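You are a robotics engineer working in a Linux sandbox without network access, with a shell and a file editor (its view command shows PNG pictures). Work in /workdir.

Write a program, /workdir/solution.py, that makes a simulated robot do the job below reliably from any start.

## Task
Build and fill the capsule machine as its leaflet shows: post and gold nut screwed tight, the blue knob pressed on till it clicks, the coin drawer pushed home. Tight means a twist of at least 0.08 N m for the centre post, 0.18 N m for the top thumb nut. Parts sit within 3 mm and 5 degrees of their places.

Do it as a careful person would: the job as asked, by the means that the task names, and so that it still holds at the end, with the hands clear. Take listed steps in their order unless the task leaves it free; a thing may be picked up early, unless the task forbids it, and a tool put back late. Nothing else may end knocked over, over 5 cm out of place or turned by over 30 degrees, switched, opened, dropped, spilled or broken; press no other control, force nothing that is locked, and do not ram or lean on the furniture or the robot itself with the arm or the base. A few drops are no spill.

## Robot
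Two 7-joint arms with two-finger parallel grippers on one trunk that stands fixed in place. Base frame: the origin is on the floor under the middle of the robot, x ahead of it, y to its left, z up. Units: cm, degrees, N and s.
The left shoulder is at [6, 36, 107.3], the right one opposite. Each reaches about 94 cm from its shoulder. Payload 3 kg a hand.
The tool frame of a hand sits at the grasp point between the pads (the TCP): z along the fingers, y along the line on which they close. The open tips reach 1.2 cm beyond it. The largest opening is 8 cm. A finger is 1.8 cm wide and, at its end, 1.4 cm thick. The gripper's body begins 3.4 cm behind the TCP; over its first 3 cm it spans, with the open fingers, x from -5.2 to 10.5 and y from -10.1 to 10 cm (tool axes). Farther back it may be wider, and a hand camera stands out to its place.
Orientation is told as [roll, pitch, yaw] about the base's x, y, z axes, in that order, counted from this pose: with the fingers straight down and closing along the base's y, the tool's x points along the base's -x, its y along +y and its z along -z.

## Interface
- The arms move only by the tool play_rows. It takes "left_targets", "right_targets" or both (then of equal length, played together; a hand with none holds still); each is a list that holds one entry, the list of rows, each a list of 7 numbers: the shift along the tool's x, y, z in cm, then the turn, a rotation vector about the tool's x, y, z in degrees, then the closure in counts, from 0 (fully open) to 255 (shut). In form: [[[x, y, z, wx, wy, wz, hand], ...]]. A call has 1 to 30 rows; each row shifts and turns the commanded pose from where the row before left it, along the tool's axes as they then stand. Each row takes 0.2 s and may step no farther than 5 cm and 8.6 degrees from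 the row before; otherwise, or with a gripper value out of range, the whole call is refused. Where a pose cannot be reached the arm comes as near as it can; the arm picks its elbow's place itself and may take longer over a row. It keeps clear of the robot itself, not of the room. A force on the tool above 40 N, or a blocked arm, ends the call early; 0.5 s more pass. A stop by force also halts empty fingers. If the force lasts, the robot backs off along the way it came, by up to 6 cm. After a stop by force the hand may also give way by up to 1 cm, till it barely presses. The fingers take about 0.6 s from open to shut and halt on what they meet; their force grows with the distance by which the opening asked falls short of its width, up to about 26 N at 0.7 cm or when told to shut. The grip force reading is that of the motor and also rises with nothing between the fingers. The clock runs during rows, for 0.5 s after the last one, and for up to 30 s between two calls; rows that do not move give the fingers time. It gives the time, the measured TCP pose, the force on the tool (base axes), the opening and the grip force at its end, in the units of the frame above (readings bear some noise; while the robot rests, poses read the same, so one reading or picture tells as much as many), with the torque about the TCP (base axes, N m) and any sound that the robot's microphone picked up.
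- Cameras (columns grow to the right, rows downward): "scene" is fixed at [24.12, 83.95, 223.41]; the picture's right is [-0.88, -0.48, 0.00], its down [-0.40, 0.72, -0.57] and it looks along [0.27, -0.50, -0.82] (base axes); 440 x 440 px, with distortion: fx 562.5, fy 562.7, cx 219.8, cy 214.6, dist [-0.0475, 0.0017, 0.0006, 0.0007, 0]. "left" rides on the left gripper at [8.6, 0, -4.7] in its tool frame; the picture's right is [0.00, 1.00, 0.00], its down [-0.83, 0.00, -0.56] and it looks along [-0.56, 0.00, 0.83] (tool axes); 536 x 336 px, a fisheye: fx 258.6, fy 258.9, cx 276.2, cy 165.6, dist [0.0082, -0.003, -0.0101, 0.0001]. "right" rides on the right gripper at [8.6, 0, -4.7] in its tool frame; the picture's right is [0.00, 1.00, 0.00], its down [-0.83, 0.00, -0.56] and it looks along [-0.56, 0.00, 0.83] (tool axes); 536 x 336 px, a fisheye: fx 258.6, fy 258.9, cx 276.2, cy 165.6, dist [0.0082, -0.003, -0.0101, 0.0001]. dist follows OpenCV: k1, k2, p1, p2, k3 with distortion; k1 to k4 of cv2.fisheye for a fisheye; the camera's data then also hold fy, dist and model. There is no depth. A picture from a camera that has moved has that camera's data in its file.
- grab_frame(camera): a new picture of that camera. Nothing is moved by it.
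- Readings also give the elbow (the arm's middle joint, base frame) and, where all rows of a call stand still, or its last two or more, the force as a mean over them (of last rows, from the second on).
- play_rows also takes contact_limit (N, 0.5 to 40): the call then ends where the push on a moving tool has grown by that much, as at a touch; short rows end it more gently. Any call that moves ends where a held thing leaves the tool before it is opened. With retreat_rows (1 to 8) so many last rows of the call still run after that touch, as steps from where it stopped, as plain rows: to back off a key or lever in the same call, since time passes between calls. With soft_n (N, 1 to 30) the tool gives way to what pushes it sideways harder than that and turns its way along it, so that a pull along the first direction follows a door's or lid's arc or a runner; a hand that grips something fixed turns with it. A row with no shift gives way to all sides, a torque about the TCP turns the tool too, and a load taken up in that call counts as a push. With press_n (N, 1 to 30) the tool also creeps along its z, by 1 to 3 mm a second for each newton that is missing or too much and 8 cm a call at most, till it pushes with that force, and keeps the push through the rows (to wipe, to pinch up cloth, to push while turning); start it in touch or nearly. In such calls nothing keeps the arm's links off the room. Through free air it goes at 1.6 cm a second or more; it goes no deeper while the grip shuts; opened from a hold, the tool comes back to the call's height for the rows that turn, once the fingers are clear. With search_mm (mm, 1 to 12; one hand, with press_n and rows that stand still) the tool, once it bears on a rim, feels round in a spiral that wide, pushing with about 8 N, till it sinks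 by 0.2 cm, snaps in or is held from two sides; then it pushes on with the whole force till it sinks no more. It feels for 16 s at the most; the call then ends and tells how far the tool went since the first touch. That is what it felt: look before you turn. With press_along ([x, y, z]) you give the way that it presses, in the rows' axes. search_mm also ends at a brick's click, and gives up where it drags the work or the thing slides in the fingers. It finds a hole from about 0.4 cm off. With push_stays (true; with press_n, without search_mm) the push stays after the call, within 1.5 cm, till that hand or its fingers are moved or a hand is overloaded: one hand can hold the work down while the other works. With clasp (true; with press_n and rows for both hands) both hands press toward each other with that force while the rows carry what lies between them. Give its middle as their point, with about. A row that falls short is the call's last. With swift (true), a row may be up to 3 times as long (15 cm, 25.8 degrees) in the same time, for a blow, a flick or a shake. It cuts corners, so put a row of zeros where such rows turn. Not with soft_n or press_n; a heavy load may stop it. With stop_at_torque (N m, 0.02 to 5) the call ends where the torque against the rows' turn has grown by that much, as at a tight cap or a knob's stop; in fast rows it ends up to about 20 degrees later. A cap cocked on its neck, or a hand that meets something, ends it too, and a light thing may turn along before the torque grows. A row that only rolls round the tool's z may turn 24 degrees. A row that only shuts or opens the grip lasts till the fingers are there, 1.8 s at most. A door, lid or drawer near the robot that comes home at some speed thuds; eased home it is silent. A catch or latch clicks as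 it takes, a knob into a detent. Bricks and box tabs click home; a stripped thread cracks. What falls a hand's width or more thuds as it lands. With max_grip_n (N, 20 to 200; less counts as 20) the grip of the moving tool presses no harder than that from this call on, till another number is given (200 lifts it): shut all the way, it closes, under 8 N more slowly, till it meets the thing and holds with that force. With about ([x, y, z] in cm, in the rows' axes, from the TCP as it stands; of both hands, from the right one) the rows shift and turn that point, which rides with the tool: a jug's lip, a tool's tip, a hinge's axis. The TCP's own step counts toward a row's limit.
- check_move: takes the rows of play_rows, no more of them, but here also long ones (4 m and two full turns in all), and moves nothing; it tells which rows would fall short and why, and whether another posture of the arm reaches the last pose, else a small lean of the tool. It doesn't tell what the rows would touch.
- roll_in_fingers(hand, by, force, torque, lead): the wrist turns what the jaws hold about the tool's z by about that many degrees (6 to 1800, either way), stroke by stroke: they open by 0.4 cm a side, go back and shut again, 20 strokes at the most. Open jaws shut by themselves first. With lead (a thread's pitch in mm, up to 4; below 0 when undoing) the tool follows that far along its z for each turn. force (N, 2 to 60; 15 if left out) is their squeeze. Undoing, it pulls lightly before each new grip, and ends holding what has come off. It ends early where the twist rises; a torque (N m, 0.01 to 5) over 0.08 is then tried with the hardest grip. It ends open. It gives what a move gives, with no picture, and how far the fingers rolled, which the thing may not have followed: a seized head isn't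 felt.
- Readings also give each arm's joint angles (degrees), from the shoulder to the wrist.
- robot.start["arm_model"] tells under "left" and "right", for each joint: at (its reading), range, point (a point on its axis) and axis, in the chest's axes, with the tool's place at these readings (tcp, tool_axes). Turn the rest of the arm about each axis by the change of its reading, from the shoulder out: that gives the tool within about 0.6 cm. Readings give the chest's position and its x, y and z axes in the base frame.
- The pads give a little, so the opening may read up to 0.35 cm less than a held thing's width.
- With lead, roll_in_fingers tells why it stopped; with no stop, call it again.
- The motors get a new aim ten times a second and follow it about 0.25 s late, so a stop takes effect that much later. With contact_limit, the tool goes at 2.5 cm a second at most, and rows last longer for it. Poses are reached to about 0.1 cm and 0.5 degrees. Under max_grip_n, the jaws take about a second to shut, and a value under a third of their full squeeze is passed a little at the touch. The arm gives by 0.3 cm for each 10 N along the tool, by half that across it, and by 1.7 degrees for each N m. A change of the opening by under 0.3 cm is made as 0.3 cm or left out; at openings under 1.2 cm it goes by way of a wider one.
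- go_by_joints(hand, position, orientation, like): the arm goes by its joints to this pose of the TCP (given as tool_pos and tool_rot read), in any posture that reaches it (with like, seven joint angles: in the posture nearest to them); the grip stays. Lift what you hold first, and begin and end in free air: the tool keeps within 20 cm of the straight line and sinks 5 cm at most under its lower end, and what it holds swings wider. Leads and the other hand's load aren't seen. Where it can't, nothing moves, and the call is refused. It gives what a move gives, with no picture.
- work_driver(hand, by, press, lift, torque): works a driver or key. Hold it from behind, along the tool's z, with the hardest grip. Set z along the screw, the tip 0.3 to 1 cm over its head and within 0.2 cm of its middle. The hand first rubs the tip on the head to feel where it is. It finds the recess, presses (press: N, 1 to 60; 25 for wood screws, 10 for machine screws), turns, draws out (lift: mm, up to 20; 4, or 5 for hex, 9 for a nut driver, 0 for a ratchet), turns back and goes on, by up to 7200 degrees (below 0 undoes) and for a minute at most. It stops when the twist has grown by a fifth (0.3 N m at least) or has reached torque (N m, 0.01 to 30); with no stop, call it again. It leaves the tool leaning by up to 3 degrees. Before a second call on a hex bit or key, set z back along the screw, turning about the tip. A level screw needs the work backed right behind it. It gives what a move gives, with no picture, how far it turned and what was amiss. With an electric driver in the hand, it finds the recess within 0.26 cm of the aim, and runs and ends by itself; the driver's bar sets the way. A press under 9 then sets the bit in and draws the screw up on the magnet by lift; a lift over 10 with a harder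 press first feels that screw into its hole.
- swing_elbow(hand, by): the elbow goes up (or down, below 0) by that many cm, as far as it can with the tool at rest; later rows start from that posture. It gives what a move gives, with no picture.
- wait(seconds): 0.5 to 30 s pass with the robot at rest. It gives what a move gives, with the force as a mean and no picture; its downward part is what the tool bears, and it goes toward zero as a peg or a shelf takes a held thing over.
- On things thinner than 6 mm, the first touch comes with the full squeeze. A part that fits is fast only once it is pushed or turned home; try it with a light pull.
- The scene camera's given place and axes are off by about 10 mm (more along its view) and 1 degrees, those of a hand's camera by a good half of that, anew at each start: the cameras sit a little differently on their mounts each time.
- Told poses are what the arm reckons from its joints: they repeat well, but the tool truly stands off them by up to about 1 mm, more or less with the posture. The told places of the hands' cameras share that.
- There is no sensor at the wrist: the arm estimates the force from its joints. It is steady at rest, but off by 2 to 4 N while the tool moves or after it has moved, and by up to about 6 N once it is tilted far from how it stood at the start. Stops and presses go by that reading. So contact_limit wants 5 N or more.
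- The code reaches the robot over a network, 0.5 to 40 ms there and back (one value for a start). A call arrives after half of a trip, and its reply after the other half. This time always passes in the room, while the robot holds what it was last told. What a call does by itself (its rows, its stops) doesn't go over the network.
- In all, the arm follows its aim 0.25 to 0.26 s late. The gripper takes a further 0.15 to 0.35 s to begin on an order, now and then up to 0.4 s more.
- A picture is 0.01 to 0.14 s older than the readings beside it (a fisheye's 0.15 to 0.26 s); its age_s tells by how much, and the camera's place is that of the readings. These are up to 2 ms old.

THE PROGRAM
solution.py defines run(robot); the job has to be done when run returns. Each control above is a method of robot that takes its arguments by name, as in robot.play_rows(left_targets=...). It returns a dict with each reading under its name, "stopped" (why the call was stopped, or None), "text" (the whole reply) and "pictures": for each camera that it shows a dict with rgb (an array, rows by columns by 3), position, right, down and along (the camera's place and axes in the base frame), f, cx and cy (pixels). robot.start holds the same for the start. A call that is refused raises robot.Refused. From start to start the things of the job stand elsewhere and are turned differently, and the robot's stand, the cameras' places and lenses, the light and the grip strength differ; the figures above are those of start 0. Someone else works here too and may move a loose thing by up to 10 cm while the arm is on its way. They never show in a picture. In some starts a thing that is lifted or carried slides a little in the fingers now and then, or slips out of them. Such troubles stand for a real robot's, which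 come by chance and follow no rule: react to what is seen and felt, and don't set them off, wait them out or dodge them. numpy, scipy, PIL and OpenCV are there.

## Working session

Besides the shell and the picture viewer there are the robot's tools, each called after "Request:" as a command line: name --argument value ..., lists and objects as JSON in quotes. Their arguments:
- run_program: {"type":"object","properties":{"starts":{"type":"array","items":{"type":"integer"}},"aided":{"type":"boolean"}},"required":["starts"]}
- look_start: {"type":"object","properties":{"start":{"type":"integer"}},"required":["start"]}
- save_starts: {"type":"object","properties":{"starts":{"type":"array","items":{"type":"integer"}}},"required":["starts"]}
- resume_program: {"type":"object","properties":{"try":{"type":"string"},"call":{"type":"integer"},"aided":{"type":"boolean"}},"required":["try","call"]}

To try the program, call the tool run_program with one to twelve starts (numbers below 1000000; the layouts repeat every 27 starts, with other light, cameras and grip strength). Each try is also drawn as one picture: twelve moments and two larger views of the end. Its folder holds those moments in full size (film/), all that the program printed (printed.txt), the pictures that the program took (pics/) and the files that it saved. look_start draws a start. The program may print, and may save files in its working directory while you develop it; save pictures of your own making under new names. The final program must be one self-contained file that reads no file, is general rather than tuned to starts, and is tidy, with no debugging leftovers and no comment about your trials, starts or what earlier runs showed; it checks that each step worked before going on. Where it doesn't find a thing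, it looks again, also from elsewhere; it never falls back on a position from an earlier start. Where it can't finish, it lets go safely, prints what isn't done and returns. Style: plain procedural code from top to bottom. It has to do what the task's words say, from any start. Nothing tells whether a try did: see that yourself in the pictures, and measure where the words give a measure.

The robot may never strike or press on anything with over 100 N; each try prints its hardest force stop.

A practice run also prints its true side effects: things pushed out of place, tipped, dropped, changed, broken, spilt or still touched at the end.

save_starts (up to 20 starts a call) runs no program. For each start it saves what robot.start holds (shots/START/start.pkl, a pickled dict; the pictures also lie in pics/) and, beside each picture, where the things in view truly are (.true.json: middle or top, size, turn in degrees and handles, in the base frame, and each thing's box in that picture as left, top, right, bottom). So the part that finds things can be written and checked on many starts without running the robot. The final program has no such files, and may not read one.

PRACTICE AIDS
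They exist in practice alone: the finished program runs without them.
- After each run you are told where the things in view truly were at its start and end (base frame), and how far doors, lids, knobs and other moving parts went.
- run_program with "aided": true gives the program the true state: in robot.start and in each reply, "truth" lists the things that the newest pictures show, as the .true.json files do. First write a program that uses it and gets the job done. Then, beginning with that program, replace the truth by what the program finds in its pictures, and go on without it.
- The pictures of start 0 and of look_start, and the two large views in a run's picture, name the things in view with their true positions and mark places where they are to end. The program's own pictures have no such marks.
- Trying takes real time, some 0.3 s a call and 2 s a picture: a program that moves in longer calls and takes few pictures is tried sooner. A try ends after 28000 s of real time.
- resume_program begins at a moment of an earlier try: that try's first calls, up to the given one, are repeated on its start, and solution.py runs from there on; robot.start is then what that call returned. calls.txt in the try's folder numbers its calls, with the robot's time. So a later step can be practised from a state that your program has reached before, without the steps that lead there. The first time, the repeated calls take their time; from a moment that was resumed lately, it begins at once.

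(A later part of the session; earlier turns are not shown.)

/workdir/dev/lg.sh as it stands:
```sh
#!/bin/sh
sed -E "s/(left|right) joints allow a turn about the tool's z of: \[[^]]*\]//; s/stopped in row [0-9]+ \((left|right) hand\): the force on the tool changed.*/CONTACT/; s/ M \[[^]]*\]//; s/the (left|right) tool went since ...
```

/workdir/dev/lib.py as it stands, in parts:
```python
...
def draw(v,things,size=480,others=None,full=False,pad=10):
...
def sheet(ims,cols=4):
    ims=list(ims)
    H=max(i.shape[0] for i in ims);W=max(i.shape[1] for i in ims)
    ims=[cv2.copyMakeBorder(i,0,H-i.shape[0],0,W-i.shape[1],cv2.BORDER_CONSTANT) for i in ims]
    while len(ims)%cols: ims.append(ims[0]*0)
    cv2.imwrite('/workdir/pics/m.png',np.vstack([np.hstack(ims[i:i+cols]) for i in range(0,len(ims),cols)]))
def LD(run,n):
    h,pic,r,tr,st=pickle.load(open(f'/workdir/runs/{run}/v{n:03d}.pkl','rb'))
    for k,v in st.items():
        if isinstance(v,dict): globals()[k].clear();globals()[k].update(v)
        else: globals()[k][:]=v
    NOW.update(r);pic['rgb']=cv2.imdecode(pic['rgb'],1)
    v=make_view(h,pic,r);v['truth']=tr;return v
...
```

Request:
run_program --starts '[0,4,7,9,10,12,28,29,30,32,33,40]' --aided true

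```text
start 0: the program ran to its end; ended at 915 s after 433 calls; force stops 1, the hardest at 40 N; side effects: none; picture: runs/023_start0/film.png
truly, at the start (base frame, cm): capsule machine base middle [75.0, -6.2, 78.8], turned -84.0 degrees; capsule wheel middle [71.7, 11.0, 75.2], turned -80.0 degrees; ring capsule middle [70.4, -18.9, 75.7], turned 118.0 degrees; ring capsule middle [72.0, -26.1, 75.7], turned -157.0 degrees; ring capsule middle [59.6, -16.2, 75.7], turned 82.0 degrees; ring capsule middle [64.6, -19.3, 75.7], turned 154.0 degrees; hopper tube middle [78.6, 23.7, 77.6], turned -91.0 degrees; hopper lid middle [82.6, -22.2, 75.9], turned -96.0 degrees; coin drawer middle [66.7, 26.6, 74.9], turned -80.0 degrees; centre post middle [90.3, 23.6, 78.9], turned -92.0 degrees; top thumb nut middle [88.9, 8.4, 74.9], turned -67.0 degrees; turn knob middle [78.5, 36.0, 74.9], turned -74.0 degrees; tall wire hoop middle [79.0, 42.6, 80.3], turned 0.0 degrees; low wire hoop middle [79.0, 46.1, 78.5], turned 0.0 degrees; tall wire hoop middle [79.0, 50.2, 80.3], turned 0.0 degrees
truly, at the end (base frame, cm): capsule machine base middle [72.9, -8.6, 78.8], turned -85.0 degrees; capsule wheel middle [76.1, -8.2, 81.2], turned -174.0 degrees; ring capsule middle [73.4, -6.1, 82.1], turned -11.0 degrees; ring capsule middle [78.2, -5.6, 82.1], turned -151.0 degrees; ring capsule middle [73.9, -10.9, 82.1], turned 135.0 degrees; ring capsule middle [78.7, -10.4, 82.1], turned 86.0 degrees; hopper tube middle [76.1, -8.3, 83.6], turned -117.0 degrees; hopper lid middle [76.1, -8.4, 88.4], turned -91.0 degrees; coin drawer middle [66.0, -12.6, 75.3], turned -85.0 degrees; centre post middle [76.1, -8.3, 87.0], turned -116.0 degrees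; top thumb nut middle [76.1, -8.3, 91.3], turned -142.0 degrees; turn knob middle [67.0, -12.4, 78.9], turned -129.0 degrees; tall wire hoop middle [79.0, 42.6, 80.3], turned 0.0 degrees; low wire hoop middle [79.0, 46.1, 78.5], turned 0.0 degrees; tall wire hoop middle [79.0, 50.2, 80.3], turned 0.0 degrees; hoop block middle [79.0, 48.0, 75.0], turned -90.0 degrees
The machine is built and filled.

start 4: the program ran to its end; ended at 983 s after 464 calls; force stops 0; side effects: none; picture: runs/023_start4/film.png
truly, at the start (base frame, cm): capsule machine base middle [75.3, -6.0, 78.8], turned -94.0 degrees; capsule wheel middle [70.5, 9.7, 75.2], turned -89.0 degrees; ring capsule middle [70.4, -18.9, 75.7], turned 90.0 degrees; ring capsule middle [57.8, -14.1, 75.7], turned 175.0 degrees; ring capsule middle [64.4, -18.6, 75.7], turned 118.0 degrees; ring capsule middle [71.4, -26.3, 75.7], turned 164.0 degrees; hopper tube middle [82.5, 20.1, 77.6], turned -87.0 degrees; hopper lid middle [81.9, -22.4, 75.9], turned -80.0 degrees; coin drawer middle [60.9, 25.5, 74.9], turned -92.0 degrees; centre post middle [77.9, 33.3, 78.9], turned -104.0 degrees; top thumb nut middle [81.4, 5.9, 74.9], turned -65.0 degrees; turn knob middle [72.5, 23.1, 74.9], turned -60.0 degrees; tall wire hoop middle [79.0, 42.6, 80.3], turned 0.0 degrees; post holder middle [77.9, 33.3, 75.0], turned -104.0 degrees; low wire hoop middle [79.0, 46.1, 78.5], turned 0.0 degrees; tall wire hoop middle [79.0, 50.2, 80.3], turned 0.0 degrees
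truly, at the end (base frame, cm): capsule machine base middle [75.4, -6.0, 78.8], turned -96.0 degrees; capsule wheel middle [78.6, -6.3, 81.2], turned -95.0 degrees; ring capsule middle [80.7, -8.9, 82.1], turned -6.0 degrees; ring capsule middle [75.9, -8.5, 82.1], turned -146.0 degrees; ring capsule middle [76.4, -3.8, 82.1], turned -142.0 degrees; ring capsule middle [81.2, -4.2, 82.1], turned 174.0 degrees; hopper tube middle [78.6, -6.3, 83.6], turned -93.0 degrees; hopper lid middle [78.5, -6.3, 88.4], turned -74.0 degrees; coin drawer middle [67.9, -8.6, 75.3], turned -95.0 degrees; centre post middle [78.5, -6.3, 87.0], turned 175.0 degrees; top thumb nut middle [78.5, -6.3, 91.3], turned -69.0 degrees; turn knob middle [68.9, -8.7, 78.9], turned -66.0 degrees; tall wire hoop middle [79.0, 42.6, 80.3], turned 0.0 degrees; low wire hoop middle [79.0, 46.1, 78.5], turned 0.0 degrees; tall wire hoop middle [79.0, 50.2, 80.3], turned 0.0 degrees; post holder middle [77.8, 33.3, 75.0], turned -104.0 degrees
The machine is built and filled.

start 7: the program ran to its end; ended at 1282 s after 687 calls; force stops 0; side effects: lucky dial is still touched; picture: runs/023_start7/film.png
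truly, at the start (base frame, cm): capsule machine base middle [73.5, -6.2, 78.8], turned -87.0 degrees; capsule wheel middle [66.2, 12.0, 75.2], turned -52.0 degrees; ring capsule middle [69.2, -16.9, 75.7], turned 122.0 degrees; ring capsule middle [70.0, -26.7, 75.7], turned 160.0 degrees; ring capsule middle [59.4, -7.2, 75.7], turned 99.0 degrees; ring capsule middle [59.6, -27.5, 75.7], turned 175.0 degrees; hopper tube middle [80.0, 22.5, 77.6], turned -90.0 degrees; hopper lid middle [80.0, -23.6, 75.9], turned -84.0 degrees; coin drawer middle [66.5, 25.2, 74.9], turned -113.0 degrees; centre post middle [90.2, 29.7, 78.9], turned -75.0 degrees; top thumb nut middle [84.5, 6.5, 74.9], turned -88.0 degrees; turn knob middle [69.7, 37.4, 74.9], turned -111.0 degrees; tall wire hoop middle [79.0, 42.6, 80.3], turned 0.0 degrees; low wire hoop middle [79.0, 46.1, 78.5], turned 0.0 degrees; tall wire hoop middle [79.0, 50.2, 80.3], turned 0.0 degrees; hoop block middle [79.0, 48.0, 75.0], turned -90.0 degrees
truly, at the end (base frame, cm): capsule machine base middle [73.7, -6.6, 78.8], turned -93.0 degrees; capsule wheel middle [76.8, -6.8, 81.2], turned -93.0 degrees; ring capsule middle [79.3, -4.5, 82.1], turned 73.0 degrees; ring capsule middle [79.1, -9.3, 82.1], turned 113.0 degrees; ring capsule middle [74.3, -9.0, 82.1], turned 142.0 degrees; ring capsule middle [74.5, -4.2, 82.1], turned -67.0 degrees; hopper tube middle [76.8, -6.8, 83.6], turned -123.0 degrees; hopper lid middle [76.8, -6.7, 88.4], turned -63.0 degrees; coin drawer middle [66.5, 25.2, 74.9], turned -113.0 degrees; centre post middle [76.8, -6.8, 87.0], turned -108.0 degrees; top thumb nut middle [76.8, -6.8, 91.3], turned -113.0 degrees; turn knob middle [67.0, -9.6, 83.4], turned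 -153.0 degrees; capsule machine leaflet middle [108.1, -4.0, 87.3], turned -92.0 degrees
Stopped: there is no place to put it down. Not done: press the knob on, push the drawer home
The left hand could not be taken clear: there is no place to put it down

start 9: the program ran to its end; ended at 1000 s after 485 calls; force stops 0; side effects: none; picture: runs/023_start9/film.png
truly, at the start (base frame, cm): capsule machine base middle [72.2, -4.7, 78.8], turned -92.0 degrees; capsule wheel middle [69.6, 11.3, 75.2], turned -70.0 degrees; ring capsule middle [75.4, -18.9, 75.7], turned 112.0 degrees; ring capsule middle [70.2, -17.8, 75.7], turned 166.0 degrees; ring capsule middle [61.8, -15.7, 75.7], turned 144.0 degrees; ring capsule middle [68.9, -25.4, 75.7], turned -162.0 degrees; hopper tube middle [84.5, 25.1, 77.6], turned -83.0 degrees; hopper lid middle [88.9, -20.4, 75.9], turned -86.0 degrees; coin drawer middle [65.5, 25.7, 74.9], turned -79.0 degrees; centre post middle [90.5, 36.6, 78.9], turned -98.0 degrees; top thumb nut middle [80.6, 8.1, 74.9], turned -69.0 degrees; turn knob middle [71.0, 34.4, 74.9], turned -101.0 degrees; tall wire hoop middle [79.0, 42.6, 80.3], turned 0.0 degrees; low wire hoop middle [79.0, 46.1, 78.5], turned 0.0 degrees; tall wire hoop middle [79.0, 50.2, 80.3], turned 0.0 degrees
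truly, at the end (base frame, cm): capsule machine base middle [72.0, -4.5, 78.8], turned -93.0 degrees; capsule wheel middle [75.2, -4.7, 81.2], turned 177.0 degrees; ring capsule middle [77.7, -2.5, 82.1], turned 63.0 degrees; ring capsule middle [77.4, -7.2, 82.1], turned 117.0 degrees; ring capsule middle [72.7, -6.9, 82.1], turned 155.0 degrees; ring capsule middle [72.9, -2.2, 82.1], turned -91.0 degrees; hopper tube middle [75.1, -4.8, 83.6], turned -101.0 degrees; hopper lid middle [75.0, -4.8, 88.4], turned -74.0 degrees; coin drawer middle [64.6, -7.4, 75.3], turned -93.0 degrees; centre post middle [75.1, -4.7, 87.0], turned -101.0 degrees; top thumb nut middle [75.1, -4.7, 91.3], turned -95.0 degrees; turn knob middle [65.6, -7.5, 78.9], turned -104.0 degrees; tall wire hoop middle [79.0, 42.6, 80.3], turned 0.0 degrees; low wire hoop middle [79.0, 46.1, 78.5], turned 0.0 degrees; tall wire hoop middle [79.0, 50.2, 80.3], turned 0.0 degrees; hoop block middle [79.0, 48.0, 75.0], turned -90.0 degrees
The machine is built and filled.

start 10: the program ran to its end; ended at 946 s after 437 calls; force stops 0; side effects: none; picture: runs/023_start10/film.png
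truly, at the start (base frame, cm): capsule machine base middle [77.6, -6.3, 78.8], turned -82.0 degrees; capsule wheel middle [68.0, 9.3, 75.2], turned -90.0 degrees; ring capsule middle [63.2, -8.3, 75.7], turned 131.0 degrees; ring capsule middle [70.3, -18.8, 75.7], turned -157.0 degrees; ring capsule middle [60.4, -13.7, 75.7], turned 83.0 degrees; ring capsule middle [60.7, -20.6, 75.7], turned -153.0 degrees; hopper tube middle [80.5, 23.9, 77.6], turned -90.0 degrees; hopper lid middle [81.3, -24.0, 75.9], turned -93.0 degrees; coin drawer middle [60.8, 21.1, 74.9], turned -93.0 degrees; centre post middle [83.6, 34.1, 78.9], turned -76.0 degrees; top thumb nut middle [84.0, 11.7, 74.9], turned -74.0 degrees; turn knob middle [70.4, 26.7, 74.9], turned -105.0 degrees; tall wire hoop middle [79.0, 42.6, 80.3], turned 0.0 degrees
truly, at the end (base frame, cm): capsule machine base middle [74.9, -8.5, 78.8], turned -83.0 degrees; capsule wheel middle [78.0, -8.2, 81.2], turned -82.0 degrees; ring capsule middle [80.7, -10.2, 82.1], turned -87.0 degrees; ring capsule middle [80.0, -5.5, 82.1], turned 164.0 degrees; ring capsule middle [76.0, -10.8, 82.1], turned 91.0 degrees; ring capsule middle [75.3, -6.2, 82.1], turned 140.0 degrees; hopper tube middle [78.1, -8.2, 83.6], turned -99.0 degrees; hopper lid middle [78.0, -8.2, 88.4], turned -86.0 degrees; coin drawer middle [68.1, -12.7, 75.3], turned -83.0 degrees; centre post middle [78.0, -8.1, 87.0], turned -128.0 degrees; top thumb nut middle [78.0, -8.1, 91.3], turned -140.0 degrees; turn knob middle [69.1, -12.6, 78.9], turned -83.0 degrees; tall wire hoop middle [79.0, 42.6, 80.3], turned 0.0 degrees; low wire hoop middle [79.0, 46.1, 78.5], turned 0.0 degrees; tall wire hoop middle [79.0, 50.2, 80.3],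 turned 0.0 degrees; hoop block middle [79.0, 48.0, 75.0], turned -90.0 degrees
The machine is built and filled.

start 12: the program ran to its end; ended at 934 s after 421 calls; force stops 6, the hardest at 56 N; side effects: lucky dial is still touched; lucky lid is still touched; picture: runs/023_start12/film.png
truly, at the start (base frame, cm): capsule machine base middle [77.7, -5.6, 78.8], turned -82.0 degrees; capsule wheel middle [68.5, 13.0, 75.2], turned -93.0 degrees; ring capsule middle [69.5, -17.5, 75.7], turned 108.0 degrees; ring capsule middle [70.0, -23.4, 75.7], turned 163.0 degrees; ring capsule middle [63.1, -19.7, 75.7], turned 88.0 degrees; ring capsule middle [62.4, -14.0, 75.7], turned 169.0 degrees; hopper tube middle [84.3, 19.1, 77.6], turned -88.0 degrees; hopper lid middle [79.8, -22.8, 75.9], turned -86.0 degrees; coin drawer middle [66.8, 25.6, 74.9], turned -99.0 degrees; centre post middle [81.5, 32.3, 78.9], turned -88.0 degrees; top thumb nut middle [88.9, 6.9, 74.9], turned -95.0 degrees; turn knob middle [68.8, 35.0, 74.9], turned -78.0 degrees; tall wire hoop middle [79.0, 42.6, 80.3], turned 0.0 degrees
truly, at the end (base frame, cm): capsule machine base middle [78.6, -19.7, 78.8], turned -46.0 degrees; capsule wheel middle [80.9, -17.5, 81.2], turned -48.0 degrees; ring capsule middle [84.5, -16.9, 82.4], turned 159.0 degrees; ring capsule middle [82.0, -15.6, 84.3], turned -134.0 degrees; ring capsule middle [81.7, -13.7, 82.4], turned 149.0 degrees; ring capsule middle [80.2, -21.0, 82.3], turned -77.0 degrees; hopper tube middle [80.9, -17.5, 83.6], turned -60.0 degrees; hopper lid middle [80.9, -17.6, 88.4], turned -28.0 degrees; coin drawer middle [66.8, 25.6, 74.9], turned -99.0 degrees; centre post middle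 [80.9, -17.5, 87.0], turned -90.0 degrees; top thumb nut middle [80.9, -17.5, 91.3], turned -121.0 degrees; turn knob middle [72.8, -25.6, 83.7], turned -150.0 degrees; tall wire hoop middle [79.0, 42.6, 80.3], turned 0.0 degrees; low wire hoop middle [79.0, 46.1, 78.5], turned 0.0 degrees; tall wire hoop middle [79.0, 50.2, 80.3], turned 0.0 degrees; hoop block middle [79.0, 48.0, 75.0], turned -90.0 degrees
Stopped: the hand met something on its way. Not done: press the knob on, push the drawer home
The right hand could not be taken clear: the hand met something on its way

start 28: the program ran to its end; ended at 959 s after 453 calls; force stops 0; side effects: none; picture: runs/023_start28/film.png
truly, at the start (base frame, cm): capsule machine base middle [76.9, -5.3, 78.8], turned -93.0 degrees; capsule wheel middle [66.3, 12.9, 75.2], turned -83.0 degrees; ring capsule middle [59.2, -11.2, 75.7], turned 80.0 degrees; ring capsule middle [72.7, -18.4, 75.7], turned 158.0 degrees; ring capsule middle [72.9, -26.2, 75.7], turned 95.0 degrees; ring capsule middle [63.0, -21.8, 75.7], turned 152.0 degrees; hopper tube middle [83.7, 20.9, 77.6], turned -66.0 degrees; hopper lid middle [83.3, -22.1, 75.9], turned -103.0 degrees; coin drawer middle [67.1, 27.3, 74.9], turned -86.0 degrees; centre post middle [77.5, 34.2, 78.9], turned -123.0 degrees; top thumb nut middle [81.5, 9.0, 74.9], turned -74.0 degrees; turn knob middle [60.9, 34.9, 74.9], turned -81.0 degrees; tall wire hoop middle [79.0, 42.6, 80.3], turned 0.0 degrees; post holder middle [77.5, 34.2, 75.0], turned -123.0 degrees; low wire hoop middle [79.0, 46.1, 78.5], turned 0.0 degrees; tall wire hoop middle [79.0, 50.2, 80.3], turned 0.0 degrees
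truly, at the end (base frame, cm): capsule machine base middle [74.0, -5.7, 78.8], turned -95.0 degrees; capsule wheel middle [77.2, -6.0, 81.2], turned 175.0 degrees; ring capsule middle [74.6, -8.2, 82.1], turned 76.0 degrees; ring capsule middle [79.7, -3.9, 82.1], turned 123.0 degrees; ring capsule middle [79.3, -8.7, 82.1], turned -136.0 degrees; ring capsule middle [75.1, -3.4, 82.1], turned -108.0 degrees; hopper tube middle [77.2, -6.0, 83.6], turned -87.0 degrees; hopper lid middle [77.2, -6.1, 88.4], turned -94.0 degrees; coin drawer middle [66.5, -8.3, 75.3], turned -95.0 degrees; centre post middle [77.2, -6.0, 87.0], turned 172.0 degrees; top thumb nut middle [77.2, -6.0, 91.3], turned -117.0 degrees; turn knob middle [67.5, -8.4, 78.9], turned -71.0 degrees; tall wire hoop middle [79.0, 42.6, 80.3], turned 0.0 degrees; low wire hoop middle [79.0, 46.1, 78.5], turned 0.0 degrees; tall wire hoop middle [79.0, 50.2, 80.3], turned 0.0 degrees; post holder middle [77.5, 34.2, 75.0], turned -123.0 degrees
The machine is built and filled.

start 29: the program ran to its end; ended at 749 s after 465 calls; force stops 0; side effects: none; picture: runs/023_start29/film.png
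truly, at the start (base frame, cm): capsule machine base middle [75.6, -5.3, 78.8], turned -85.0 degrees; capsule wheel middle [69.8, 12.1, 75.2], turned -72.0 degrees; ring capsule middle [68.2, -18.4, 75.7], turned 124.0 degrees; ring capsule middle [71.9, -23.9, 75.7], turned 176.0 degrees; ring capsule middle [59.4, -18.9, 75.7], turned 140.0 degrees; ring capsule middle [65.3, -27.0, 75.7], turned -154.0 degrees; hopper tube middle [82.7, 20.6, 77.6], turned -90.0 degrees; hopper lid middle [81.7, -22.6, 75.9], turned -97.0 degrees; coin drawer middle [69.3, 23.7, 74.9], turned -86.0 degrees; centre post middle [77.0, 33.5, 78.9], turned -61.0 degrees; top thumb nut middle [83.5, 8.7, 74.9], turned -80.0 degrees; turn knob middle [58.5, 32.7, 74.9], turned -103.0 degrees; tall wire hoop middle [79.0, 42.6, 80.3], turned 0.0 degrees; post holder middle [77.0, 33.5, 75.0], turned -61.0 degrees; low wire hoop middle [79.0, 46.1, 78.5], turned 0.0 degrees; tall wire hoop middle [79.0, 50.2, 80.3], turned 0.0 degrees
truly, at the end (base frame, cm): capsule machine base middle [75.0, -5.2, 78.8], turned -91.0 degrees; capsule wheel middle [78.2, -5.2, 81.2], turned 179.0 degrees; ring capsule middle [80.5, -7.7, 82.1], turned 176.0 degrees; ring capsule middle [80.5, -2.9, 82.1], turned -170.0 degrees; ring capsule middle [75.7, -7.6, 82.1], turned -175.0 degrees; ring capsule middle [75.8, -2.9, 82.1], turned -50.0 degrees; hopper tube middle [80.4, 24.2, 77.6], turned -91.0 degrees; hopper lid middle [81.7, -22.6, 75.9], turned -97.0 degrees; coin drawer middle [69.3, 23.7, 74.9], turned -86.0 degrees; centre post middle [78.2, -5.2, 87.0], turned -137.0 degrees; top thumb nut middle [83.5, 8.7, 74.9], turned -80.0 degrees; turn knob middle [58.5, 32.7, 74.9], turned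 -103.0 degrees; tall wire hoop middle [79.0, 42.6, 80.3], turned 0.0 degrees; low wire hoop middle [79.0, 46.1, 78.5], turned 0.0 degrees; tall wire hoop middle [79.0, 50.2, 80.3], turned 0.0 degrees; post holder middle [77.0, 33.5, 75.0], turned -61.0 degrees
Stopped: can't get at the tube. Not done: put the tube in, put the lid on, put the nut on, screw the nut tight, press the knob on, push the drawer home

start 30: the program ran to its end; ended at 963 s after 443 calls; force stops 0; side effects: none; picture: runs/023_start30/film.png
truly, at the start (base frame, cm): capsule machine base middle [73.3, -5.1, 78.8], turned -90.0 degrees; capsule wheel middle [69.3, 12.0, 75.2], turned -86.0 degrees; ring capsule middle [69.4, -18.1, 75.7], turned 102.0 degrees; ring capsule middle [70.3, -25.3, 75.7], turned 171.0 degrees; ring capsule middle [58.6, -14.1, 75.7], turned 141.0 degrees; ring capsule middle [64.0, -19.3, 75.7], turned -178.0 degrees; hopper tube middle [84.8, 20.6, 77.6], turned -112.0 degrees; hopper lid middle [81.7, -22.3, 75.9], turned -92.0 degrees; coin drawer middle [69.3, 23.5, 74.9], turned -107.0 degrees; centre post middle [88.9, 33.4, 78.9], turned -68.0 degrees; top thumb nut middle [89.5, 8.3, 74.9], turned -117.0 degrees; turn knob middle [72.9, 32.7, 74.9], turned -112.0 degrees; tall wire hoop middle [79.0, 42.6, 80.3], turned 0.0 degrees; low wire hoop middle [79.0, 46.1, 78.5], turned 0.0 degrees; tall wire hoop middle [79.0, 50.2, 80.3], turned 0.0 degrees; hoop block middle [79.0, 48.0, 75.0], turned -90.0 degrees
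truly, at the end (base frame, cm): capsule machine base middle [73.3, -7.0, 78.8], turned -95.0 degrees; capsule wheel middle [76.5, -7.2, 81.2], turned 175.0 degrees; ring capsule middle [79.0, -5.0, 82.1], turned 84.0 degrees; ring capsule middle [78.7, -9.7, 82.1], turned -102.0 degrees; ring capsule middle [73.9, -9.4, 82.1], turned -179.0 degrees; ring capsule middle [74.3, -4.7, 82.1], turned -108.0 degrees; hopper tube middle [76.4, -7.3, 83.6], turned -117.0 degrees; hopper lid middle [76.4, -7.3, 88.4], turned -82.0 degrees; coin drawer middle [65.8, -9.7, 75.3], turned -95.0 degrees; centre post middle [76.4, -7.2, 87.0], turned -103.0 degrees; top thumb nut middle [76.4, -7.2, 91.3], turned -158.0 degrees; turn knob middle [66.8, -9.8, 78.9], turned -130.0 degrees; tall wire hoop middle [79.0, 42.6, 80.3], turned 0.0 degrees; low wire hoop middle [79.0, 46.1, 78.5], turned 0.0 degrees; tall wire hoop middle [79.0, 50.2, 80.3], turned 0.0 degrees; hoop block middle [79.0, 48.0, 75.0], turned -90.0 degrees
The machine is built and filled.

start 32: the program ran to its end; ended at 986 s after 407 calls; force stops 0; side effects: none; picture: runs/023_start32/film.png
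truly, at the start (base frame, cm): capsule machine base middle [73.1, -6.1, 78.8], turned -99.0 degrees; capsule wheel middle [66.0, 12.0, 75.2], turned -88.0 degrees; ring capsule middle [68.1, -18.2, 75.7], turned 117.0 degrees; ring capsule middle [68.3, -27.0, 75.7], turned -174.0 degrees; ring capsule middle [58.9, -16.8, 75.7], turned 108.0 degrees; ring capsule middle [60.6, -25.1, 75.7], turned -168.0 degrees; hopper tube middle [85.1, 21.1, 77.6], turned -105.0 degrees; hopper lid middle [79.8, -24.4, 75.9], turned -90.0 degrees; coin drawer middle [68.3, 26.8, 74.9], turned -79.0 degrees; centre post middle [82.7, 34.3, 78.9], turned -103.0 degrees; top thumb nut middle [87.5, 9.6, 74.9], turned -114.0 degrees; turn knob middle [60.2, 22.1, 74.9], turned -81.0 degrees; tall wire hoop middle [79.0, 42.6, 80.3], turned 0.0 degrees; post holder middle [82.7, 34.3, 75.0], turned -103.0 degrees; low wire hoop middle [79.0, 46.1, 78.5], turned 0.0 degrees; tall wire hoop middle [79.0, 50.2, 80.3], turned 0.0 degrees
truly, at the end (base frame, cm): capsule machine base middle [73.2, -6.4, 78.8], turned -100.0 degrees; capsule wheel middle [76.3, -7.0, 81.2], turned -99.0 degrees; ring capsule middle [74.4, -4.2, 82.1], turned -49.0 degrees; ring capsule middle [73.6, -8.9, 82.1], turned 99.0 degrees; ring capsule middle [78.3, -9.7, 82.1], turned 153.0 degrees; hopper tube middle [76.3, -7.0, 83.6], turned -115.0 degrees; hopper lid middle [76.3, -7.0, 88.4], turned -70.0 degrees; coin drawer middle [65.4, -8.3, 75.3], turned -101.0 degrees; centre post middle [76.3, -7.0, 87.0], turned -174.0 degrees; top thumb nut middle [76.3, -7.0, 91.3], turned -160.0 degrees; turn knob middle [66.4, -8.5, 78.9], turned -76.0 degrees; tall wire hoop middle [79.0, 42.6, 80.3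], turned 0.0 degrees; low wire hoop middle [79.0, 46.1, 78.5], turned 0.0 degrees; tall wire hoop middle [79.0, 50.2, 80.3], turned 0.0 degrees; hoop block middle [79.0, 48.0, 75.0], turned -90.0 degrees; price ticket middle [79.0, 53.7, 77.0], turned -180.0 degrees
The machine is built and filled.

start 33: the program ran to its end; ended at 999 s after 447 calls; force stops 1, the hardest at 55 N; side effects: lucky coins is still touched; picture: runs/023_start33/film.png
truly, at the start (base frame, cm): capsule machine base middle [72.8, -6.4, 78.8], turned -97.0 degrees; capsule wheel middle [68.0, 10.7, 75.2], turned -71.0 degrees; ring capsule middle [70.1, -19.0, 75.7], turned 117.0 degrees; ring capsule middle [70.0, -27.1, 75.7], turned 165.0 degrees; ring capsule middle [62.8, -17.9, 75.7], turned 99.0 degrees; ring capsule middle [58.3, -23.6, 75.7], turned 144.0 degrees; hopper tube middle [78.8, 23.0, 77.6], turned -89.0 degrees; hopper lid middle [80.9, -22.8, 75.9], turned -81.0 degrees; coin drawer middle [60.3, 25.2, 74.9], turned -95.0 degrees; centre post middle [79.2, 33.3, 78.9], turned -91.0 degrees; top thumb nut middle [84.8, 8.5, 74.9], turned -82.0 degrees; turn knob middle [63.0, 33.8, 74.9], turned -109.0 degrees; tall wire hoop middle [79.0, 42.6, 80.3], turned 0.0 degrees; post holder middle [79.2, 33.3, 75.0], turned -91.0 degrees; low wire hoop middle [79.0, 46.1, 78.5], turned 0.0 degrees; tall wire hoop middle [79.0, 50.2, 80.3], turned 0.0 degrees
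truly, at the end (base frame, cm): capsule machine base middle [72.8, -7.0, 78.8], turned -99.0 degrees; capsule wheel middle [75.8, -7.5, 81.2], turned -99.0 degrees; ring capsule middle [78.6, -5.6, 82.1], turned 63.0 degrees; ring capsule middle [73.9, -4.8, 82.1], turned -129.0 degrees; ring capsule middle [77.8, -10.2, 82.1], turned 15.0 degrees; ring capsule middle [73.1, -9.5, 82.1], turned 166.0 degrees; hopper tube middle [75.9, -7.5, 83.6], turned -99.0 degrees; hopper lid middle [75.9, -7.5, 88.4], turned -75.0 degrees; coin drawer middle [60.1, 13.6, 77.6], turned -89.0 degrees; centre post middle [75.9, -7.5, 87.0], turned -145.0 degrees; top thumb nut middle [75.9, -7.5, 91.3], turned -110.0 degrees; turn knob middle [66.1, -9.3, 78.9], turned 19.0 degrees; post holder middle [79.2, 33.3, 75.0], turned -91.0 degrees; tall wire hoop middle [79.0, 42.6, 80.3], turned 0.0 degrees; low wire hoop middle [79.0, 46.1, 78.5], turned 0.0 degrees; hoop block middle [79.0, 48.0, 75.0], turned -90.0 degrees
Stopped: it met something in front of its slot. Not done: push the drawer home
The left hand could not be taken clear: the hand met something on its way

start 40: the program ran to its end; ended at 350 s after 204 calls; force stops 0; side effects: none; picture: runs/023_start40/film.png
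truly, at the start (base frame, cm): capsule machine base middle [77.9, -4.7, 78.8], turned -93.0 degrees; capsule wheel middle [64.8, 13.7, 75.2], turned -86.0 degrees; ring capsule middle [71.2, -17.7, 75.7], turned 86.0 degrees; ring capsule middle [68.8, -22.3, 75.7], turned -178.0 degrees; ring capsule middle [65.4, -16.6, 75.7], turned 102.0 degrees; ring capsule middle [61.3, -22.4, 75.7], turned 161.0 degrees; hopper tube middle [79.4, 24.6, 77.6], turned -95.0 degrees; hopper lid middle [85.1, -21.8, 75.9], turned -102.0 degrees; coin drawer middle [65.8, 25.4, 74.9], turned -96.0 degrees; centre post middle [91.1, 28.2, 78.9], turned -108.0 degrees; top thumb nut middle [80.8, 9.4, 74.9], turned -120.0 degrees; turn knob middle [63.5, 33.5, 74.9], turned -119.0 degrees; tall wire hoop middle [79.0, 42.6, 80.3], turned 0.0 degrees
truly, at the end (base frame, cm): capsule machine base middle [74.2, -5.6, 78.8], turned -93.0 degrees; capsule wheel middle [77.4, -5.7, 81.2], turned 177.0 degrees; ring capsule middle [71.2, -17.7, 75.7], turned 86.0 degrees; ring capsule middle [68.8, -22.3, 75.7], turned -178.0 degrees; ring capsule middle [65.4, -16.6, 75.7], turned 102.0 degrees; ring capsule middle [74.9, -8.0, 82.1], turned 177.0 degrees; hopper tube middle [79.4, 24.6, 77.6], turned -95.0 degrees; hopper lid middle [85.1, -21.8, 75.9], turned -102.0 degrees; coin drawer middle [65.8, 25.4, 74.9], turned -96.0 degrees; centre post middle [91.1, 28.2, 78.9], turned -108.0 degrees; top thumb nut middle [80.8, 9.4, 74.9], turned -120.0 degrees; turn knob middle [63.5, 33.5, 74.9], turned -119.0 degrees; tall wire hoop middle [79.0, 42.6, 80.3], turned 0.0 degrees; low wire hoop middle [79.0, 46.1, 78.5], turned 0.0 degrees; tall wire hoop middle [79.0, 50.2, 80.3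], turned 0.0 degrees; hoop block middle [79.0, 48.0, 75.0], turned -90.0 degrees
Stopped: can't find the capsule. Not done: put in capsule 1, put in capsule 2, put in capsule 3, put in capsule 4, put the post on the stud, screw the post down, tighten the post, put the tube in, put the lid on, put the nut on, screw the nut tight, press the knob on, push the drawer home
```

```bash
cd /workdir; cat > dev/l.sh <<'E'
#!/bin/sh
# l.sh run from-pattern lines width
/workdir/dev/lg.sh /workdir/runs/$1/log.txt ${4:-170} | grep -vE "look [0-9]+ (left|right) \[[^]]*\]$|== (look_around|recover)" | sed -n "/$2/,\$p" | head -${3:-40}
E
chmod +x dev/l.sh; dev/l.sh 023_start7 press_knob 34; echo; dev/l.sh 023_start12 press_knob 24 200
```

```text
 970.4 #573 == press_knob
 985.2 #575   plan knob [69.76 37.43 74.  ] left yaw 0 tilt 20 room 2.0 cpu 11.3
 990.5 #579      refit knob sup 0.92 seen 51 match 0.98 moved [-0.02 -0.02  0.  ] err [0.03 0.02 0.  ]
 997.0 #585    look 129 left [69.74 37.39 75.56] held err [ 0.03 -0.02  0.  ]
 997.0 #585   held w 3.10 seems [ 0.02 -0.03 -0.03] sup 0.94/33 err [ 0.03 -0.02  0.  ]
 997.0 #587     play left {} [69.66, 36.21, 86.05] F [0.7, 2.3, -1.0] w 0.0  the held thing left the tool; the commanded pose is now the measured one
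 999.3 #587 !! Setback in play it slipped out of the fingers
1003.0 #591   stock cpu 0.0 LOST [] [('base', [76.8, -6.8]), ('drawer', [66.6, 25.2]), ('holder', [90.3, 29.7]), ('knob', [76.4, 37.0])]
1003.9 #592 == press_knob
1003.9 #593   plan knob [76.41 36.97 74.  ] left yaw 75 tilt 20 room 2.0 cpu 6.6
1016.6 #597      refit knob sup 0.62 seen 52 match 0.93 moved [-0.21  0.29  0.  ] err [-0.    0.36  0.  ] tilt 0/180
1022.3 #602    look 132 left [76.14 37.2  75.56] held err [ 0.17  0.27 -0.  ] tilt 0/180
1022.3 #602   held w 3.12 seems [-0.03 -0.01 -0.09] sup 0.62/34 err [ 0.17  0.27 -0.  ] tilt 0/180
1030.4 #606    look 133 left [67.38 -9.53 83.07] held err [0.36 0.08 0.01] tilt 0/180
1030.4 #606      refit base sup 0.84 seen 148 match 0.82 moved [0.08 0.01 0.  ] err [ 0.06  0.   -0.02] dyaw -0
1031.2 #607   over seat [-9.36 -3.3   4.02] yaw 12
1031.2 #608     play left {'contact_limit': 6} [67.26, -9.59, 80.49] F [0.4, 2.1, -1.1] w 3.12 CONTACT
1034.6 #610    look 134 left [67.27 -9.58 80.54] held err [ 0.35  0.03 -0.02] tilt 0/180
1034.6 #610   machine sup 0.94/111
1034.6 #611     play left {'press_n': 6, 'search_mm': 3} [67.61, -9.46, 80.45] F [-1.5, 3.5, 4.8] w 3.08 went: [0.32, 0.13, -0.03]
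1051.6 #612     play left {'contact_limit': 6} [67.57, -9.47, 80.45] F [-0.4, 2.1, 2.7] w 3.08 CONTACT
1053.7 #614    look 135 left [67.61 -9.53 80.49] held err [ 0.38  0.08 -0.07] tilt 0/180
1053.7 #614   machine sup 0.89/109
1053.7 #615     play left {'press_n': 6, 'search_mm': 3} [67.85, -9.39, 80.45] F [-0.3, 3.6, 8.2] w 3.08 went: [0.26, 0.15, -0.01]
1071.5 #616 == stand_aside left
1071.5 #616 !! Setback in stand_aside there is no place to put it down
1073.0 #617 == press_knob
1076.7 #621    look 136 left [67.32 -9.6  83.18] held err [ 0.3   0.01 -0.08] tilt 0/179
1076.7 #621      refit base sup 0.84 seen 153 match 0.81 moved [-0.   -0.04  0.  ] err [ 0.06 -0.04 -0.02] dyaw -0
1079.0 #624   over seat [-9.36 -3.3   4.02] yaw 11
1079.0 #625     play left {'contact_limit': 6} [67.26, -9.68, 80.45] F [0.6, 1.0, 0.0] w 3.08 CONTACT
1082.5 #627    look 137 left [67.27 -9.67 80.49] held err [ 0.35  0.04 -0.07] tilt 0/179
1082.5 #627   machine sup 0.92/110
1082.5 #628     play left {'press_n': 6, 'search_mm': 3} [67.38, -9.3, 80.42] F [0.2, 1.0, 4.8] w 3.08 went: [0.1, 0.37, -0.01]

 804.6 #355 == press_knob
 821.4 #357   plan knob [68.84 35.06 74.  ] left yaw 0 tilt 20 room 2.0 cpu 13.4
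 826.5 #361      refit knob sup 0.94 seen 52 match 0.97 moved [ 0.06 -0.05  0.  ] err [0.09 0.01 0.  ]
 832.3 #366    look 78 left [68.87 35.06 75.57] held err [ 0.09 -0.04 -0.  ]
 832.3 #366   held w 3.04 seems [-0.03  0.    0.01] sup 0.75/32 err [ 0.09 -0.04 -0.  ]
 840.3 #370    look 79 left [62.83 -7.17 82.84] held err [ 0.05 -0.06 -0.03]
 840.3 #370      refit base sup 0.83 seen 144 match 0.84 moved [ 0.12 -0.07  0.  ] err [ 0.06 -0.01 -0.02] dyaw -0
 841.1 #371   over seat [-9.36 -3.3   4.02] yaw 20
 841.1 #372     play left {'contact_limit': 6} [63.09, -7.19, 80.27] F [0.3, -1.6, 2.9] w 3.04 CONTACT
 844.5 #374    look 80 left [63.14 -7.21 80.4 ] held err [ 0.06 -0.    0.03]
 844.5 #374   machine sup 0.83/110
 844.5 #375     play left {'press_n': 6, 'search_mm': 3} [63.09, -7.18, 79.62] F [0.7, -1.3, 4.7] w 3.04 went: [-0.04, 0.01, -0.69]  it sank and bears again, or is held from two sides; the commanded p
 847.5 #375   lowered; short [ 0.02 -0.02 -0.09]
 847.5 #376     play left {'press_n': 14} [63.1, -7.2, 79.6] F [-2.2, 2.0, 13.3] w 3.04
 849.0 #377     play left {'press_n': 22} [63.1, -7.2, 79.58] F [-4.9, 4.9, 20.9] w 3.04
 850.5 #378     play left {'press_n': 30} [63.07, -7.25, 79.51] F [0.8, -1.7, 3.3] w 3.04  the force on the tool passed its limit at 40 N (the readings are from after the 
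 851.5 #379     play left {} [63.18, -7.27, 79.51] F [1.3, -1.9, 5.1] w 3.83 heard: snap
 854.7 #382   seated knob err [ 0.12 -0.02  0.02] | base err [ 0.04 -0.02 -0.02] dyaw -0
 855.9 #384     play left {'contact_limit': 6} [63.14, -7.22, 81.3] F [0.4, -1.8, 3.0] w 0.0 CONTACT
 858.5 #385     play left {'press_n': 14} [63.14, -7.23, 81.29] F [-3.5, 2.2, 14.3] w 0.0
 860.0 #386     play left {'press_n': 22} [63.13, -7.23, 81.29] F [-5.6, 4.4, 21.5] w 0.0
 861.6 #387     play left {'press_n': 30} [63.13, -7.23, 81.28] F [-7.9, 6.9, 29.1] w 0.0
 864.2 #388 !! Setback in press_knob it did not click
 867.5 #391 == press_knob
```

```bash
cd /workdir; dev/l.sh 023_start29 "seat_part tube" 24 220; echo; dev/l.sh 023_start33 push_drawer 30 200; echo; dev/l.sh 023_start40 seat_capsule 22 190; grep -B3 -A2 "passed its limit" runs/023_start0/log.txt | cut -c1-200
```

```text
 728.0 #457 == seat_part tube
 728.0 #458   plan tube [82.74 20.56 74.  ] left yaw -165 tilt -40 room 2.0 cpu 5.9
 739.1 #462      refit drawer sup 0.80 seen 15 match 0.18 moved [-0.01 -0.07  0.  ] err [-0.02 -0.1   0.02] dyaw 1
 739.1 #462      refit tube sup 0.04 seen 130 match 0.04 moved [0.11 0.   0.  ] err [ 2.45 -3.64  0.  ]
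 739.1 #462   stock cpu 0.2 LOST [] [('lid', [81.7, -22.6]), ('drawer', [69.3, 23.7]), ('knob', [58.5, 32.7]), ('holder', [77.0, 33.4]), ('nut', [83.6, 8.8]), ('base', [78.2, -5.2]), ('tube', [91.7, 11.8])]
 739.1 #462   !locate False
 739.1 #462   !plan none tube [91.71 11.83 74.  ]
 739.1 #462   !plan none tube [91.71 11.83 74.  ]
 739.1 #462 !! Unfinished in fetch can't get at the tube
 739.1 #462 == withdraw
 748.6 #465 END

 935.4 #386 == push_drawer
 935.4 #387   plan drawer [60.35 25.22 74.  ] left yaw -5 tilt 10 room 2.0 cpu 0.2
 941.2 #391      refit drawer sup 0.82 seen 106 match 0.97 moved [ 0.15 -0.07  0.  ] err [ 0.21 -0.05  0.02] dyaw -0
 947.3 #397    look 84 left [57.5  25.42 75.52] held err [ 0.21 -0.03  0.02] dyaw -0
 947.3 #397   held w 1.15 seems [ 0.05  0.01 -0.  ] sup 0.80/35 err [ 0.21 -0.03  0.02] dyaw -0
 952.7 #401    look 85 left [56.41 -7.83 82.91] held err [ 1.59 -0.39  3.91] dyaw -1 tilt 0/59
 952.7 #401      refit base sup 0.69 seen 67 match 0.55 moved [0.07 0.06 0.  ] err [ 0.08  0.02 -0.02] dyaw 1
 953.5 #402   over seat [-10.42  -3.29   0.36] yaw -8
 953.5 #403     play left {'contact_limit': 8} [56.58, -7.86, 82.22] F [0.0, 1.0, 0.1] w 1.08 CONTACT
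 954.7 #403 !! Setback in push_drawer it met something in front of its slot
 957.0 #405 == push_drawer
 960.4 #409    look 86 left [56.53 -7.91 82.9 ] held err [ 1.62 -0.34  4.  ] dyaw -1 tilt 0/59
 960.4 #409   !slid err [ 1.62 -0.34  3.21] dyaw -1 tilt 0/59
 960.4 #409      refit base sup 0.67 seen 75 match 0.58 moved [-0.03 -0.09  0.  ] err [ 0.06 -0.04 -0.02] dyaw -0
 962.0 #411   over seat [-10.42  -3.29   0.36] yaw -9
 962.0 #412     play left {'contact_limit': 8} [56.6, -7.7, 82.2] F [0.5, 1.3, 1.4] w 1.08 CONTACT
 963.5 #412 !! Setback in push_drawer it met something in front of its slot
 965.1 #413 == push_drawer
 968.3 #417    look 87 left [56.64 -7.74 83.62] held err [ 1.62 -0.3   3.13] dyaw -1 tilt 0/59
 968.3 #417      refit base sup 0.64 seen 81 match 0.52 moved [-0.02 -0.04  0.  ] err [ 0.04 -0.07 -0.02] dyaw -0
 969.2 #418   over seat [-10.42  -3.29   0.36] yaw -9
 969.2 #419     play left {'contact_limit': 8} [56.53, -7.78, 82.17] F [0.3, -0.4, 1.3] w 1.08 CONTACT
 970.7 #419 !! Setback in push_drawer it met something in front of its slot
 972.3 #420 == push_drawer
 975.5 #424    look 88 left [56.57 -7.8  83.65] held err [ 1.65 -0.36  3.16] dyaw -1 tilt 0/59
 975.5 #424      refit base sup 0.65 seen 81 match 0.53 moved [ 0. -0.  0.] err [ 0.04 -0.08 -0.02] dyaw -0
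 975.5 #424   over seat [-10.42  -3.29   0.36] yaw -9
 975.5 #425     play left {'contact_limit': 8} [56.43, -7.86, 82.15] F [0.4, 0.3, 1.4] w 1.08 CONTACT
 977.2 #425 !! Setback in push_drawer it met something in front of its slot
 978.8 #426 == push_drawer

 137.4 #87 == seat_capsule
 149.7 #90   plan capsule [ 61.25 -22.38  74.  ] right yaw 15 tilt -0 room 2.0 cpu 5.0
 154.8 #94      refit capsule sup 0.93 seen 54 match 0.89 moved [0.01 0.05 0.  ] err [-0.03  0.08  0.03]
 160.2 #99    look 25 right [ 61.28 -22.37  76.44] held err [-0.02  0.03 -0.07]
 160.2 #99   held w 2.65 seems [ 0.01  0.05 -0.05] sup 0.86/36 err [-0.02  0.03 -0.07]
 165.2 #103    look 26 right [74.79 -8.09 86.57] held err [-0.01  0.01 -0.04]
 165.2 #103      refit base sup 0.87 seen 254 match 0.92 moved [-0.03  0.04  0.  ] err [-0.1   0.03 -0.02] dyaw 0
 168.3 #107   over seat [-2.4 -2.4  6.4] yaw 42
 168.3 #108     play right {'contact_limit': 6} [74.9, -7.93, 85.13] F [-0.4, -1.2, 9.8] w 0.0 CONTACT
 170.4 #108 !! Setback in play it slipped out of the fingers
 174.8 #112   stock cpu 0.0 LOST ['capsule'] [('lid', [85.1, -21.8]), ('drawer', [65.8, 25.4]), ('knob', [63.4, 33.5]), ('holder', [91.1, 28.2]), ('post', [91.0, 28.2]), ('capsule', [71.1, -
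 214.0 #136   stock cpu 0.3 LOST ['capsule'] [('lid', [85.1, -21.8]), ('drawer', [65.8, 25.4]), ('knob', [63.4, 33.5]), ('holder', [91.1, 28.2]), ('post', [91.0, 28.2]), ('capsule', [71.1, -
 252.0 #153   stock cpu 0.1 LOST ['capsule'] [('lid', [85.1, -21.8]), ('drawer', [65.8, 25.4]), ('knob', [63.4, 33.5]), ('holder', [91.1, 28.2]), ('post', [91.0, 28.2]), ('capsule', [71.1, -
 270.6 #162     play right {} [66.66, -22.71, 96.02] F [0.8, -0.8, -1.1] w 1.49 right hand out of reach, approached as far as the arm can: row 5 (row 5: joint 3, 7 at its end (1 is at the sh
 274.0 #164     play right {} [58.0, -11.93, 96.14] F [0.7, -0.6, -0.1] w 1.49 right hand out of reach, approached as far as the arm can: row 1 (row 1: joint 3, 7 at its end (1 is at the sh
 275.7 #166     play right {} [57.96, -11.9, 96.17] F [0.9, -0.2, -0.8] w 1.49 right hand out of reach, approached as far as the arm can: row 1 (row 1: joint 3, 7 at its end (1 is at the sh
 302.8 #183   stock cpu 0.2 LOST ['capsule'] [('lid', [85.1, -21.8]), ('drawer', [65.8, 25.4]), ('knob', [63.4, 33.5]), ('holder', [91.1, 28.2]), ('post', [91.0, 28.2]), ('capsule', [71.1, -
 319.0 #189     play right {} [63.99, -19.88, 96.03] F [0.3, -0.4, 0.5] w 1.49 right hand out of reach, approached as far as the arm can: row 1 (row 1: joint 3, 7 at its end (1 is at the sh
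 342.9 #203   stock cpu 0.1 LOST ['capsule'] [('lid', [85.1, -21.8]), ('drawer', [65.8, 25.4]), ('knob', [63.4, 33.5]), ('holder', [91.1, 28.2]), ('post', [91.0, 28.2]), ('capsule', [71.1, -
 342.9 #203 !! Unfinished in look_around can't find the capsule
 342.9 #203 == withdraw
 349.6 #204 END
 869.5 #397   machine sup 0.93/117
 869.5 #397   lowered; short [-0.   -0.   -0.13]
 869.5 #398     play left {'press_n': 14} [66.89, -12.38, 79.56] F [-4.2, 5.1, 13.3] M [-0.1, -0.07, -0.06] w 3.13
 871.1 #399     play left {'press_n': 22} [66.84, -12.36, 79.46] F [-1.1, 1.7, 2.3] M [-0.04, -0.11, -0.02] w 3.13 heard: snap stopped in row 4 (left hand): the force on the tool passed its limit at 4
 875.6 #403    look 84 left [ 66.89 -12.4   84.44]
 875.6 #403   seated knob err [0.04 0.05 0.02] | base err [ 0.05 -0.03 -0.02] dyaw -0
```

```bash
cd /workdir; grep -lE "slipped" runs/02[23]*/log.txt | tr '\n' ' '; cat > /tmp/a.py <<'E'
exec(open('/workdir/dev/lib.py').read())
ims=[]
for run,n in [('023_start7',130),('023_start7',131),('023_start33',85),('023_start40',27)]:
    v=LD(run,n); ims.append(draw(v,[],700,full=True))
sheet(ims,2)
E
python3 /tmp/a.py
```

```text
runs/022_start5/log.txt runs/022_start6/log.txt runs/023_start40/log.txt runs/023_start7/log.txt 
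```

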